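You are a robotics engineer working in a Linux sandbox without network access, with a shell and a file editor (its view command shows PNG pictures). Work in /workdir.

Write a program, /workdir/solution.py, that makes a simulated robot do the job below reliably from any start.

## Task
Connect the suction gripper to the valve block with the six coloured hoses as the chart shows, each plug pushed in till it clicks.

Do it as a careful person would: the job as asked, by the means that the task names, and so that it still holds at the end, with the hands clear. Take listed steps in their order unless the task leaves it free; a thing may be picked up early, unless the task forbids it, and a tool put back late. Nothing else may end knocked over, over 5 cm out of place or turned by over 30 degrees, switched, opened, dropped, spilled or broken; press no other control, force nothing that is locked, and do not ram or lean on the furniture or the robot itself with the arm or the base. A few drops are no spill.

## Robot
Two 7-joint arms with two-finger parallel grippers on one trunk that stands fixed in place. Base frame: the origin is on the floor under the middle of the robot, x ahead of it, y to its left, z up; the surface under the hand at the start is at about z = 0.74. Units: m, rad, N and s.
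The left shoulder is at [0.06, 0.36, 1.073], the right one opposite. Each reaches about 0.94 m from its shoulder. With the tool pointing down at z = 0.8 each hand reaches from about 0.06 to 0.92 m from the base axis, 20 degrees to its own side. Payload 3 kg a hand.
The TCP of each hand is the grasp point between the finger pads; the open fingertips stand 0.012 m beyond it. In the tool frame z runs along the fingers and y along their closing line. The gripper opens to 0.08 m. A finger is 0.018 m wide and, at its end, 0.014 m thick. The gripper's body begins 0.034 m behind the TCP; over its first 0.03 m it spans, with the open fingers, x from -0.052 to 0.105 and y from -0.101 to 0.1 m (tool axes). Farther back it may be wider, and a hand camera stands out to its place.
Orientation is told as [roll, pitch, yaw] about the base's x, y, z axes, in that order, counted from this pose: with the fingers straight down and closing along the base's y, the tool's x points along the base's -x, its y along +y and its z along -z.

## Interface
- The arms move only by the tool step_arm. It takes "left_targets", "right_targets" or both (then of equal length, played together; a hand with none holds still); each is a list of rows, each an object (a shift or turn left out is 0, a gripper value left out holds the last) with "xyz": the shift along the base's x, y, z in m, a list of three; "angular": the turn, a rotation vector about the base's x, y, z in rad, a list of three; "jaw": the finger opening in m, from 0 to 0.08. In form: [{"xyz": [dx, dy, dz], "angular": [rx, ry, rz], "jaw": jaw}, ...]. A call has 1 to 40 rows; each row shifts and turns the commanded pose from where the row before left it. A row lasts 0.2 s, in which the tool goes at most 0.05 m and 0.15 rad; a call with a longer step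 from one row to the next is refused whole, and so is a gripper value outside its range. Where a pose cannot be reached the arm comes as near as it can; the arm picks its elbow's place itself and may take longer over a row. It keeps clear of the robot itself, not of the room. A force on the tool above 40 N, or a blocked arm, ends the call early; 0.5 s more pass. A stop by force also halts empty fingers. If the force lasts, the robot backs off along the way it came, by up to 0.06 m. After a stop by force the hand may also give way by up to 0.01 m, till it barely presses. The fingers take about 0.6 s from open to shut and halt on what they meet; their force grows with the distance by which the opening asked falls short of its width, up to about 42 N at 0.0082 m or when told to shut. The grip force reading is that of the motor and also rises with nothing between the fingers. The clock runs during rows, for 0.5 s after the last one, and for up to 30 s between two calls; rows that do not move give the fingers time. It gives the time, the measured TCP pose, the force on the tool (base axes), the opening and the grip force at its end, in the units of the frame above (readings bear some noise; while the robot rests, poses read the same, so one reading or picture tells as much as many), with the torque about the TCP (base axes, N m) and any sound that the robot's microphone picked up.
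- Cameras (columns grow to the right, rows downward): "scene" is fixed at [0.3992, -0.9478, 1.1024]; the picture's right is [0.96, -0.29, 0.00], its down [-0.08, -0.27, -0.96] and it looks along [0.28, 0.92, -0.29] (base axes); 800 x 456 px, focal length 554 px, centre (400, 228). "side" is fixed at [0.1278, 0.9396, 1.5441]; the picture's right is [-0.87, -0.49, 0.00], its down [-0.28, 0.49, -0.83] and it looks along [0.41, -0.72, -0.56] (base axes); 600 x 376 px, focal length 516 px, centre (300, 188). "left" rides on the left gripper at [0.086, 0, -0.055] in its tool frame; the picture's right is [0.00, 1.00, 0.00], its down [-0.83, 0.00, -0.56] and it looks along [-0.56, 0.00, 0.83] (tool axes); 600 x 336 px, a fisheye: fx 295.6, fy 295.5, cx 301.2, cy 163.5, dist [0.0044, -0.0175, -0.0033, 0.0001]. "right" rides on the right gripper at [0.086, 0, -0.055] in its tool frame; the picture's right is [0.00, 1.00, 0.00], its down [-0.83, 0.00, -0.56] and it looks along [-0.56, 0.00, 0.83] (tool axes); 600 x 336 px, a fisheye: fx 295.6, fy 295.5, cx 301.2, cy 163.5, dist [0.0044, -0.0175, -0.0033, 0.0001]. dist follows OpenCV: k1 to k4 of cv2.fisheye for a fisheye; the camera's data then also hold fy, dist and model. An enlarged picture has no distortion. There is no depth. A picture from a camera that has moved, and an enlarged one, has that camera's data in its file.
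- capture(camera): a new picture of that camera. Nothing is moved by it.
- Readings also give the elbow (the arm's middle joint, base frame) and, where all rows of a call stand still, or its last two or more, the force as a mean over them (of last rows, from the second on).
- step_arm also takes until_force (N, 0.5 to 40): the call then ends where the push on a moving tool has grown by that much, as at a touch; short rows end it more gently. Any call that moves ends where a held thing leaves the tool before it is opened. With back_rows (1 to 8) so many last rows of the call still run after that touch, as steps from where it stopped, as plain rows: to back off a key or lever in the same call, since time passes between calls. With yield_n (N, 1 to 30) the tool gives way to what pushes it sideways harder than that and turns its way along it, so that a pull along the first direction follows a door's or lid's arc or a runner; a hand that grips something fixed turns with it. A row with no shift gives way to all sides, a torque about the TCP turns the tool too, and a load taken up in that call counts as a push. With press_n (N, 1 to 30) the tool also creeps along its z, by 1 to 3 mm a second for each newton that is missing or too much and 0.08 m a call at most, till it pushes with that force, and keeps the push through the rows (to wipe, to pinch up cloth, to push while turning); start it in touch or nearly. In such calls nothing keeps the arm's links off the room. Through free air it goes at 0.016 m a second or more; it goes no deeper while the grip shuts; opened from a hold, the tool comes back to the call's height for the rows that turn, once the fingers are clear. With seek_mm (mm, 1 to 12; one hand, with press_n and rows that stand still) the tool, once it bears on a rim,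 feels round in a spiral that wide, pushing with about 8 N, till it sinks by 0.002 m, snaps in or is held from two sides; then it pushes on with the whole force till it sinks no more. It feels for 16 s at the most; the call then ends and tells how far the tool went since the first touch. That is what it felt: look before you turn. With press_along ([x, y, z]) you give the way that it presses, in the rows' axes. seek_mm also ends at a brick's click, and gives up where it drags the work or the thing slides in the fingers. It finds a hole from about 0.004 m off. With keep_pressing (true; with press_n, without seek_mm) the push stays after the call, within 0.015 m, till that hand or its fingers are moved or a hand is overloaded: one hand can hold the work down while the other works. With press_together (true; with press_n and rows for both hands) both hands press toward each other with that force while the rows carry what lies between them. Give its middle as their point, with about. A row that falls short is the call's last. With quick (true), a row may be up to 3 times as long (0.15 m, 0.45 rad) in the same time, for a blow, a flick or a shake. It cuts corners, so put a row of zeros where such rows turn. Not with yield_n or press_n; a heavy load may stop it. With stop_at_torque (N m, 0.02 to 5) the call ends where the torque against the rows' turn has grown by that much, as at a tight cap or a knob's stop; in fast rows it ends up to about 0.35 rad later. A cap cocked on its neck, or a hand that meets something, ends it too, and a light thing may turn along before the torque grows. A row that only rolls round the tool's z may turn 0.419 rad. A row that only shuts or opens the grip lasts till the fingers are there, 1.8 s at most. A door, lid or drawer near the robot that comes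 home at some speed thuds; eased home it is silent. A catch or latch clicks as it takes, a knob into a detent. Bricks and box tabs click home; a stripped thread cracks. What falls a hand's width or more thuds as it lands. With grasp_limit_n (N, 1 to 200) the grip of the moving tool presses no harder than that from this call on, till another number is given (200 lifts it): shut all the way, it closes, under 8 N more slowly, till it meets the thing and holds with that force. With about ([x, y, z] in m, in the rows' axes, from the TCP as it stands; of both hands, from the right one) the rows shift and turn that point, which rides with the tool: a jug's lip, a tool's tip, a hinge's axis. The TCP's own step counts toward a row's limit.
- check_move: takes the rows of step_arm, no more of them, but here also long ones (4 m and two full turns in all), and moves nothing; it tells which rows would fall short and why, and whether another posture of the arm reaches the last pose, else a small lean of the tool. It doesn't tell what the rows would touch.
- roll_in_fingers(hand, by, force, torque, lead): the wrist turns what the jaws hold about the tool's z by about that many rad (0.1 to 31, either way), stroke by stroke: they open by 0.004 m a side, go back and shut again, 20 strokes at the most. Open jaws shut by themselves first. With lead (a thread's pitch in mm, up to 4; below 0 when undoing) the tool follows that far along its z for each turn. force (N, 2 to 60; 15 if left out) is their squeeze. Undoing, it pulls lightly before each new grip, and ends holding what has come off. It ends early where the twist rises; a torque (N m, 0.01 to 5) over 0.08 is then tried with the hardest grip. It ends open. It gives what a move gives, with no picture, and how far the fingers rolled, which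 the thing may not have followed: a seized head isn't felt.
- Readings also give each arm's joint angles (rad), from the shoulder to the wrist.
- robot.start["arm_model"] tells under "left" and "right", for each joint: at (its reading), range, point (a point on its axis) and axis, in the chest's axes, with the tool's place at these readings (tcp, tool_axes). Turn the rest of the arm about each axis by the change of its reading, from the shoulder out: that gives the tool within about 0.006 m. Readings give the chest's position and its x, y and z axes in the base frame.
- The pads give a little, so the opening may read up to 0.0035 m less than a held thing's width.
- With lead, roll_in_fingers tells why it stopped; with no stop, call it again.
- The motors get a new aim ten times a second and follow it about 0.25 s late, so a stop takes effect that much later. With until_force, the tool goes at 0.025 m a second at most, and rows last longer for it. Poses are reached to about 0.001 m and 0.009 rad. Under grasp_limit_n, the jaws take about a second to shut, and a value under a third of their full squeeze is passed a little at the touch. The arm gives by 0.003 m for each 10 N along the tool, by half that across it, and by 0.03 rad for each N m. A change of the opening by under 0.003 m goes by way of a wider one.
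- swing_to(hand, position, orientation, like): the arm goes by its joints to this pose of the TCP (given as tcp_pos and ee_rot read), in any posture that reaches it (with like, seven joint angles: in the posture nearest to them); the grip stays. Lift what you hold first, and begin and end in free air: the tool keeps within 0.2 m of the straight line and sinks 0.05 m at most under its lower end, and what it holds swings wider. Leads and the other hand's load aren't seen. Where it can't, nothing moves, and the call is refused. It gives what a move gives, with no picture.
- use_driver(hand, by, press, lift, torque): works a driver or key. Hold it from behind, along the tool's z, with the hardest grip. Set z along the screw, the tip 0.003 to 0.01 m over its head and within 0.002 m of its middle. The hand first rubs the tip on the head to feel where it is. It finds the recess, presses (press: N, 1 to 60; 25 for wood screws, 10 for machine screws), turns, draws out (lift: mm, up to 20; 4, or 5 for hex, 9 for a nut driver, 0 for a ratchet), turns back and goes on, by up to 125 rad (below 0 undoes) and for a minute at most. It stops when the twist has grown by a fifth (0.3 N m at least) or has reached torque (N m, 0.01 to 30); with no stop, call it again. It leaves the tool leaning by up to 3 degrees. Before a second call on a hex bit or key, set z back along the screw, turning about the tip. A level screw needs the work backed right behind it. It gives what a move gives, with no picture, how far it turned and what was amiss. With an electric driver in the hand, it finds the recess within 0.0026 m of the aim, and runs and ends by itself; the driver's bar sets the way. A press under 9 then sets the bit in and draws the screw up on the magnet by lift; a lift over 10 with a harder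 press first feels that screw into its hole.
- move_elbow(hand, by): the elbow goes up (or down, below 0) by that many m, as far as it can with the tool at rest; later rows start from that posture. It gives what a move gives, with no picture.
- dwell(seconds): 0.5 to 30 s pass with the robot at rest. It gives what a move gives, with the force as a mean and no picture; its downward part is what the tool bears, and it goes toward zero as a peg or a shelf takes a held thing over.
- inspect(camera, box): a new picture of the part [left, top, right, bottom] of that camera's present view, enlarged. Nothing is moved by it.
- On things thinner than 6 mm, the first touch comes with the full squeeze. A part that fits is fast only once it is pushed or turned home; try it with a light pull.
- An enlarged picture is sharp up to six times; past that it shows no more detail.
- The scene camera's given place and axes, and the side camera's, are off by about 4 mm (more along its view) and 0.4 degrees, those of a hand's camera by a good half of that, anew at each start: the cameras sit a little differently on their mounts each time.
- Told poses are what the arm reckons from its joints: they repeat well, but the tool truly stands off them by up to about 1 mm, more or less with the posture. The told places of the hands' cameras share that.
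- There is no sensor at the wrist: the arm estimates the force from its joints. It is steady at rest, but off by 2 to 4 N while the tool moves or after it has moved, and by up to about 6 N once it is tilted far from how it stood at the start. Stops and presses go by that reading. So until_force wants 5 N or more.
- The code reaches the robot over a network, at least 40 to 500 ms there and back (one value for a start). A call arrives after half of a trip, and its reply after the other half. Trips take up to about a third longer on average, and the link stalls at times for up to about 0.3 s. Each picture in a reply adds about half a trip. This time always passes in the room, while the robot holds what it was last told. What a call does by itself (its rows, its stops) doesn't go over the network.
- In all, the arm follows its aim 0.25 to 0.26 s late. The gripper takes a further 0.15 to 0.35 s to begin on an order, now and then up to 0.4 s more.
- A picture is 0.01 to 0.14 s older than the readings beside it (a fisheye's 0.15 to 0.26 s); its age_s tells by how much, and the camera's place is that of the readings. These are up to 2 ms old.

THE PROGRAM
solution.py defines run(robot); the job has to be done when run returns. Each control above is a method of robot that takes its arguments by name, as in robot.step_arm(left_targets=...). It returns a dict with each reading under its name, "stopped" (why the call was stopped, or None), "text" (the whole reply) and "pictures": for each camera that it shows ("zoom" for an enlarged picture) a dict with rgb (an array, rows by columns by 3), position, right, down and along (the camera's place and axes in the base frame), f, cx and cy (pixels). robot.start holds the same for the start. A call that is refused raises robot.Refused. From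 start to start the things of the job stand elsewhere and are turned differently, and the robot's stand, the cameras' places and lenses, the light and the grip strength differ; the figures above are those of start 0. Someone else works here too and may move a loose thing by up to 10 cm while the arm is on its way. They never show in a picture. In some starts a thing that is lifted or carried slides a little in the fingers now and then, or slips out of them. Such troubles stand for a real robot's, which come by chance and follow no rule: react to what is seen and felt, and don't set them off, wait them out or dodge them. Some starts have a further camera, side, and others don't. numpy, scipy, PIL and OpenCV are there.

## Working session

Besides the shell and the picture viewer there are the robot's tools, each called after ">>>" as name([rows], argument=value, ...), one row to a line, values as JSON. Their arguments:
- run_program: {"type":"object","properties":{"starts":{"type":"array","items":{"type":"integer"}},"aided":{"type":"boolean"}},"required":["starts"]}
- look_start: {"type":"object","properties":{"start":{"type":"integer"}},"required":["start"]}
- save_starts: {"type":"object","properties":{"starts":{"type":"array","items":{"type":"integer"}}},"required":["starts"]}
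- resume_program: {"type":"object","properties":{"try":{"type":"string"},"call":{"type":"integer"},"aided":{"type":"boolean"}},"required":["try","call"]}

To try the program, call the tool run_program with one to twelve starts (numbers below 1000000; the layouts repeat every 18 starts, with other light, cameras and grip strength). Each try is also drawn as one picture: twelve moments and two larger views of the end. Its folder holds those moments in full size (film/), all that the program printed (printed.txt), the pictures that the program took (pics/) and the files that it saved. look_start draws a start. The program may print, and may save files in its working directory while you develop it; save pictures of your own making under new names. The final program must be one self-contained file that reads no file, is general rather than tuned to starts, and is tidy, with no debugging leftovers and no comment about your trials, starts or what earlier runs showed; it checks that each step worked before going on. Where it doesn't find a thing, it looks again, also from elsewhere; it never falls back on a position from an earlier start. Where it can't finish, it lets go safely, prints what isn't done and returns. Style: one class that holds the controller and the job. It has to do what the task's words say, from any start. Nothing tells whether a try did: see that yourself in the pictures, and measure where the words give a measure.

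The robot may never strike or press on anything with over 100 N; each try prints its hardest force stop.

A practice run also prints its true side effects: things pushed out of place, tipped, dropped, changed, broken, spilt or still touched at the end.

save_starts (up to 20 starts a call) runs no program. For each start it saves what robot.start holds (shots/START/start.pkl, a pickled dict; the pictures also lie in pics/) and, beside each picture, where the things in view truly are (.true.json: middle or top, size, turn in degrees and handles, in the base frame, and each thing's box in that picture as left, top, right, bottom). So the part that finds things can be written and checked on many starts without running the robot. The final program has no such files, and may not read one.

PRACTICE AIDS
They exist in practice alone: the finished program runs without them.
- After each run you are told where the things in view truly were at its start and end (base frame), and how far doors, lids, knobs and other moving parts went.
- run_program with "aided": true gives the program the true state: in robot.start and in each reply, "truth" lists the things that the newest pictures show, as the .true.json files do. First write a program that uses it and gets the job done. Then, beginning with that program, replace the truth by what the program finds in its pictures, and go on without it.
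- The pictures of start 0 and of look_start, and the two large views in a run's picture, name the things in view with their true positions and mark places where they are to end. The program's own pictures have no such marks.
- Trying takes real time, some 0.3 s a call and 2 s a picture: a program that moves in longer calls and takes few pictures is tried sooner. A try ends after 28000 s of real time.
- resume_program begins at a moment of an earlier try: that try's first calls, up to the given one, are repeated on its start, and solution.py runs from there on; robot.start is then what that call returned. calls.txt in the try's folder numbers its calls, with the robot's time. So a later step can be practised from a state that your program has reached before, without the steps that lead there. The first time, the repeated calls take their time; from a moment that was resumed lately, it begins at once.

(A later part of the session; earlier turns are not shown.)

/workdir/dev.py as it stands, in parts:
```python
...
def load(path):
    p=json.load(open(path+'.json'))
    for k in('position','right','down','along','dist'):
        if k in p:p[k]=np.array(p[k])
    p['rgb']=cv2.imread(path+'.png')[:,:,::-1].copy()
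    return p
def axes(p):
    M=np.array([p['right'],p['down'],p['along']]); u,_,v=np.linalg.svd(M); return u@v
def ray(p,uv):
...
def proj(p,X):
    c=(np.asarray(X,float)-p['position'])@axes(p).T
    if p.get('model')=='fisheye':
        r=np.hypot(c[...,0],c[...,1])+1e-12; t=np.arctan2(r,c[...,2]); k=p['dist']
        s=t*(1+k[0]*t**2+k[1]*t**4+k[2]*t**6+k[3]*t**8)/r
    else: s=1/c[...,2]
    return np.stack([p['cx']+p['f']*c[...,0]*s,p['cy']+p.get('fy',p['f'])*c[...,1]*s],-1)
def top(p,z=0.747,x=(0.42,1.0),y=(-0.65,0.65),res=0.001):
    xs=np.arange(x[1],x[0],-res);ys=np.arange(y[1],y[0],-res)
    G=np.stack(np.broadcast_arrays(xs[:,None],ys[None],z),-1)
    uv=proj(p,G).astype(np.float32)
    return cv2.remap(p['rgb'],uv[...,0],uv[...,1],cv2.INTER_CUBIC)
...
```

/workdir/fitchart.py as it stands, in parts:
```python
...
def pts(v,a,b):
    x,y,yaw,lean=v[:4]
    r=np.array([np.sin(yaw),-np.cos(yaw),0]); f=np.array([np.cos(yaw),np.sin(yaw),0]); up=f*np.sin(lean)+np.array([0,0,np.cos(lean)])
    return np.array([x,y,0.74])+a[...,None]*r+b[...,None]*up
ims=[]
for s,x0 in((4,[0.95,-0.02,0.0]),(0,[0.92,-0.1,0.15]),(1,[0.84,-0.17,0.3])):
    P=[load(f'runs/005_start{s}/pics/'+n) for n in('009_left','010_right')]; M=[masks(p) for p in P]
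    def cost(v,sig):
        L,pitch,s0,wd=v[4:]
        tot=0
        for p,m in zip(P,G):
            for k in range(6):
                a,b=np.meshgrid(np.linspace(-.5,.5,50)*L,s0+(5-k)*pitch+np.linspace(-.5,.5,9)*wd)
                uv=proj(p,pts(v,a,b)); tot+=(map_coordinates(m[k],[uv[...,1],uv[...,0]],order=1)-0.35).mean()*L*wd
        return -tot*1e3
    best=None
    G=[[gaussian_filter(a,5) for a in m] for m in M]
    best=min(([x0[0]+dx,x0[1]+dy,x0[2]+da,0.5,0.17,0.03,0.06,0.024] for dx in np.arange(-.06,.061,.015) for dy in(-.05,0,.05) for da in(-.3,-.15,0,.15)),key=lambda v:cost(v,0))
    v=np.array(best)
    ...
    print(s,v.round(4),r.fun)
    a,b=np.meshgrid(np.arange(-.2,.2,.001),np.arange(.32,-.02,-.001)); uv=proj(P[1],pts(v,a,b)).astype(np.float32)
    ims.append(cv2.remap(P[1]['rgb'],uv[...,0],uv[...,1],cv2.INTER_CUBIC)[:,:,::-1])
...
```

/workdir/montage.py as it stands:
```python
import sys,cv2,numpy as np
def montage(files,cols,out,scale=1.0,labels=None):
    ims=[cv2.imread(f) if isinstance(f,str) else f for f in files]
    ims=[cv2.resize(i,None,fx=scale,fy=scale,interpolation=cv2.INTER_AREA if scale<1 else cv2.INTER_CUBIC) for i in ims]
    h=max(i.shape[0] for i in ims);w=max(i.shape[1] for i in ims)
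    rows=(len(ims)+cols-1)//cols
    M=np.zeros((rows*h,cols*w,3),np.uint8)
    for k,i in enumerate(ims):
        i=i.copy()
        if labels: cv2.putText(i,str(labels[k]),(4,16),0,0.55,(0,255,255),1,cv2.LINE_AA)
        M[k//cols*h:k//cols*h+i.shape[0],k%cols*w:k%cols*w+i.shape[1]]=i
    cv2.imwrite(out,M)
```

View /workdir/v/a.png

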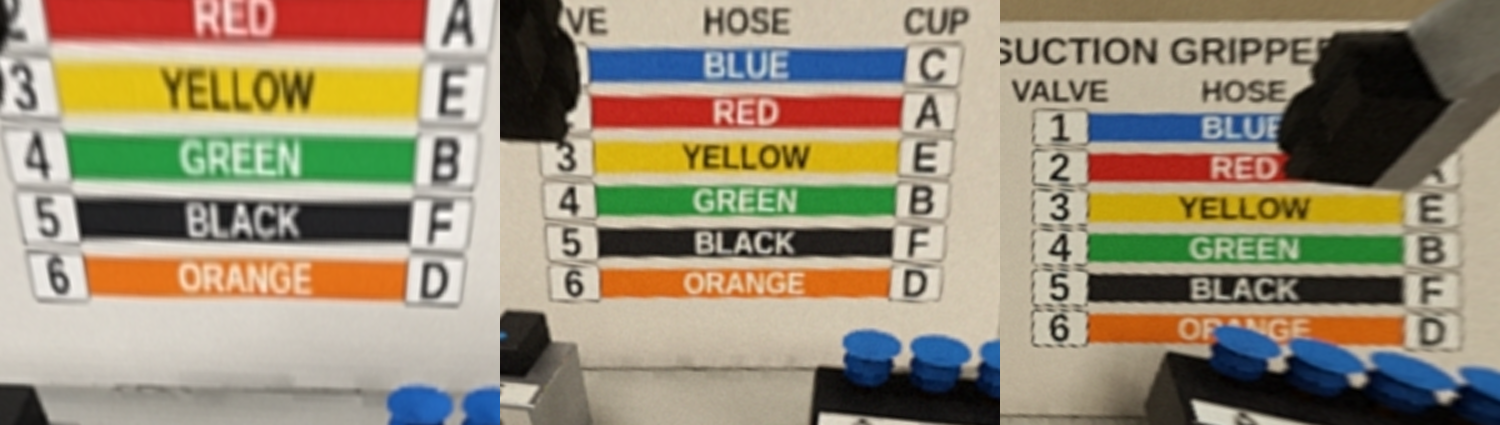

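```bash
cd /workdir; python3 - <<'E'
s=open('fitchart.py').read()
s=s.replace("""                a,b=np.meshgrid(np.linspace(-.5,.5,50)*L,s0+(5-k)*pitch+np.linspace(-.5,.5,9)*wd)
                uv=proj(p,pts(v,a,b)); tot+=(map_coordinates(m[k],[uv[...,1],uv[...,0]],order=1)-0.35).mean()*L*wd""",
"""                t=np.linspace(-.45,.45,12); e=np.ones(12)
                for gr,sg in((0.92,1),(1.08,-1)):
                    gl=1+(gr-1)*0.15
                    a=np.r_[t,t,e*gl/2,-e*gl/2]*L; b=s0+(5-k)*pitch+np.r_[e*gr/2,-e*gr/2,t*.8,t*.8]*wd
                    uv=proj(p,pts(v,a,b)); tot+=sg*map_coordinates(m[k],[uv[...,1],uv[...,0]],order=1).mean()*1e-2""")
s=s.replace("((4,[0.95,-0.02,0.0]),(0,[0.92,-0.1,0.15]),(1,[0.84,-0.17,0.3]))","((4,[0.99,-0.04,0.0]),(0,[0.92,-0.08,0.15]),(1,[0.90,-0.32,0.36]))")
s=s.replace("0.5,0.17,0.03,0.06,0.024]","0.5,0.25,0.032,0.057,0.022]").replace("(-.05,0,.05)","(-.02,0,.02)").replace("for da in(-.3,-.15,0,.15)","for da in(-.08,0,.08)").replace("gaussian_filter(a,5)","gaussian_filter(a,3)").replace("np.arange(-.06,.061,.015)","np.arange(-.08,.081,.007)").replace("np.arange(-.2,.2,.001)","np.arange(-.25,.25,.001)").replace("(.32,-.02","(.36,-.02")
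open('fitchart.py','w').write(s)
E
python3 fitchart.py
cat > fitports.py <<'E'
from dev import *
from scipy.optimize import minimize
from scipy.ndimage import map_coordinates,gaussian_filter
def brass(p):
    m=top(p,x=(0.62,0.72),y=(p['position'][1]-0.15,p['position'][1]+0.15),res=0.003).reshape(-1,3); w=np.median(m[m.sum(1)>150],0)
    q=(p['rgb']/w).astype(np.float32); h,s,v=cv2.split(cv2.cvtColor(q,cv2.COLOR_RGB2HSV))
    return np.clip(s*v/0.3,0,1)*(abs(h-40)<12)
ang=np.linspace(0,2*np.pi,16,endpoint=False)
def score(P,B,v):
    x,y,z,yaw,pitch=v[:5]; R=v[5] if len(v)>5 else 0.008
    r=np.array([-np.sin(yaw),np.cos(yaw),0]); t=0
    for rad,wt in((R,1),(R-0.005,-.5),(R+0.005,-.5)):
        X=np.array([x,y,z])+((np.arange(6)-2.5)[:,None]*pitch+rad*np.cos(ang))[...,None]*r+(rad*np.sin(ang))[:,None]*np.array([0,0,1])
        for p,b in zip(P,B):
            uv=proj(p,X); t+=wt*map_coordinates(b,[uv[...,1],uv[...,0]],order=1).mean()
    return t
for s in range(9):
    for names,y0 in((('002_left','005_left','009_left'),0.15),(('003_right','006_right','010_right'),-0.25)):
        P=[load(f'runs/005_start{s}/pics/'+n) for n in names]; B=[gaussian_filter(brass(p),0.7) for p in P]
        v=max(([x,y,.775,0,.039] for x in np.arange(.76,.85,.005) for y in np.arange(y0-.14,y0+.1,.005)),key=lambda v:score(P[1:2],B[1:2],v))
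        v0=np.r_[v,0.008]; sc=np.array([.003,.003,.002,.03,.001,.001])
        r=minimize(lambda d:-score(P,B,v0+d*sc),np.zeros(6),method='Nelder-Mead',options=dict(initial_simplex=np.vstack([np.zeros(6),np.eye(6)]),maxfev=400))
        print(s,(v0+r.x*sc).round(4),round(r.fun,2),end=' | ')
    print()
E
python3 fitports.py
```

```text
4 [ 0.9928 -0.0443  0.0271  0.5237  0.2324  0.0303  0.0729  0.0206] -48.76087951660156
0 [ 0.9253 -0.0693  0.17    0.5155  0.2312  0.0305  0.0747  0.0217] -45.343814849853516
1 [ 0.8876 -0.3158  0.3528  0.5204  0.2444  0.0315  0.064   0.0221] -39.69471740722656
0 [ 0.7684  0.1556  0.7862 -0.0014  0.0368  0.0073] -0.98 | 0 [ 7.782e-01 -2.908e-01  7.719e-01 -7.000e-04  3.870e-02  7.700e-03] -1.62 | 
1 [ 0.7751  0.0951  0.7754 -0.0016  0.0378  0.0075] -1.38 | 1 [ 0.7695 -0.3576  0.7784  0.0042  0.0377  0.0075] -1.69 | 
2 [ 7.648e-01  1.178e-01  7.839e-01 -4.000e-04  3.680e-02  7.300e-03] -1.38 | Traceback (most recent call last):
  File "/workdir/fitports.py", line 19, in <module>
    P=[load(f'runs/005_start{s}/pics/'+n) for n in names]; B=[gaussian_filter(brass(p),0.7) for p in P]
       ~~~~^^^^^^^^^^^^^^^^^^^^^^^^^^^^^^
  File "/workdir/dev.py", line 3, in load
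    p=json.load(open(path+'.json'))
                ~~~~^^^^^^^^^^^^^^
FileNotFoundError: [Errno 2] No such file or directory: 'runs/005_start2/pics/006_right.json'
```

View /workdir/v/a.png

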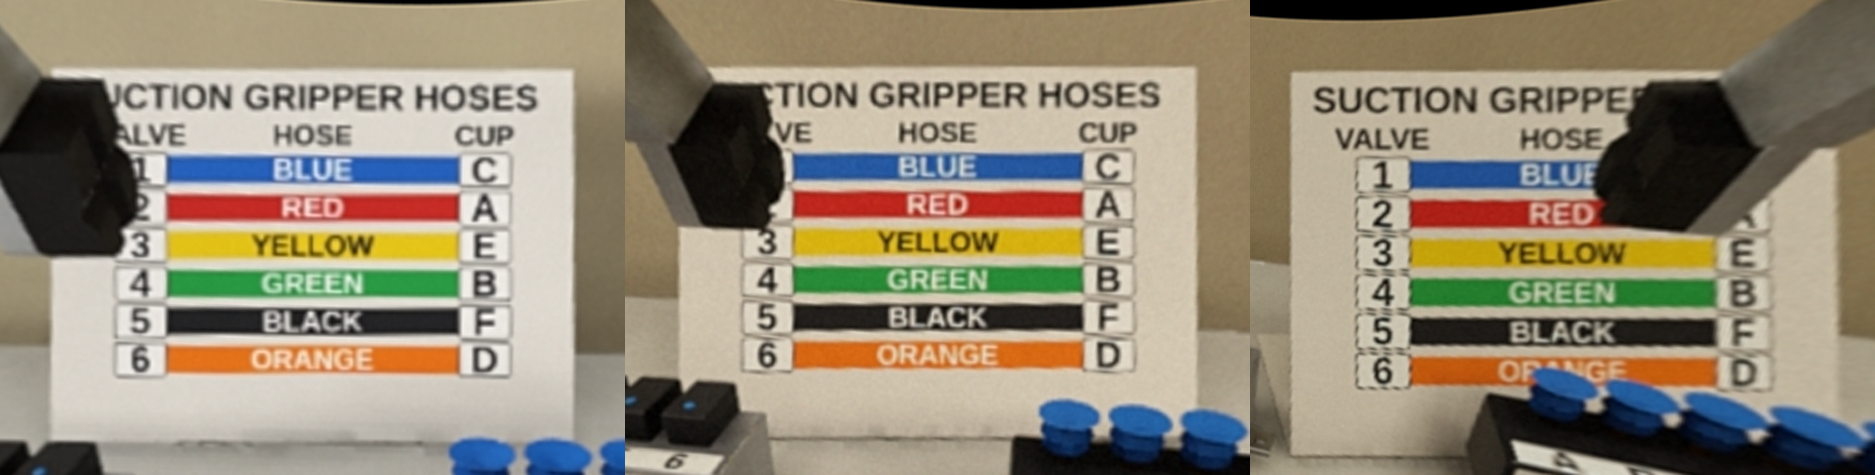

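```bash
cd /workdir
cat >> dev.py <<'E'
def pics(run,cam): return [load(f[:-4]) for f in sorted(glob.glob(f'{run}/pics/*_{cam}.png'))]
E
python3 - <<'E'
from dev import *
from montage import *
ims=[];res=[]
for s in range(9):
    for cam in('left','right'):
        P=pics(f'runs/005_start{s}',cam)
        g=np.max([p['rgb'].mean(2)/np.percentile(p['rgb'].mean(2)[:230],80) for p in P],0).astype(np.float32)
        m=(cv2.GaussianBlur(g,(0,0),1)<0.33).astype(np.uint8); m[:215]=0
        m=cv2.morphologyEx(m,cv2.MORPH_OPEN,np.ones((5,5)))
        n,lab,st,cen=cv2.connectedComponentsWithStats(m)
        p=P[0]; o=[]
        for c in(180,425):
            k=1+np.argmin(np.hypot(cen[1:,0]-c,cen[1:,1]-270)); d=ray(p,cen[k])@axes(p).T; o.append(d); ar=st[k,4]
        a,b=o
        t=0.092/(b[0]-a[0]); mid=(a+b)/2*t
        print(s,cam,p['f'],p['cx'],p['cy'],(mid*1e3).round(1),ar)
        if s<4: ims.append(cv2.cvtColor((np.clip(g,0,1)*255).astype(np.uint8)[215:,120:490],cv2.COLOR_GRAY2BGR)); ims[-1][...,2]|=m[215:,120:490]*70
montage(ims,4,'v/a.png')
E
```

```text
0 left 295.6 301.2 163.5 [ 0.1 40.9 95.6] 2022
0 right 295.6 301.2 163.5 [ 2.2 38.3 96.4] 2028
1 left 295.6 301.2 163.5 [ 2.  40.7 98.6] 1943
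1 right 295.6 301.2 163.5 [-1.1 38.8 96. ] 2058
2 left 295.6 301.2 163.5 [-0.9 38.  95.3] 2030
2 right 295.6 301.2 163.5 [-1.6 38.5 96.1] 2018
3 left 295.6 301.2 163.5 [ 0.3 38.9 97.1] 2038
3 right 295.6 301.2 163.5 [ 0.6 40.5 90.9] 2279
4 left 295.6 301.2 163.5 [ 0.1 39.  94.6] 1962
4 right 295.6 301.2 163.5 [  3.8  41.1 100. ] 2130
5 left 295.6 301.2 163.5 [  0.8  41.3 101. ] 1770
5 right 295.6 301.2 163.5 [ 0.7 41.  94.9] 2087
6 left 295.6 301.2 163.5 [-2.3 37.  99.1] 1981
6 right 295.6 301.2 163.5 [ 0.8 39.4 96.5] 2031
7 left 295.6 301.2 163.5 [-0.2 37.5 99. ] 1970
7 right 295.6 301.2 163.5 [ 0.6 37.  95.6] 2053
8 left 295.6 301.2 163.5 [-0.2 38.4 93.9] 2112
8 right 295.6 301.2 163.5 [-0.6 39.1 97.5] 2034
```

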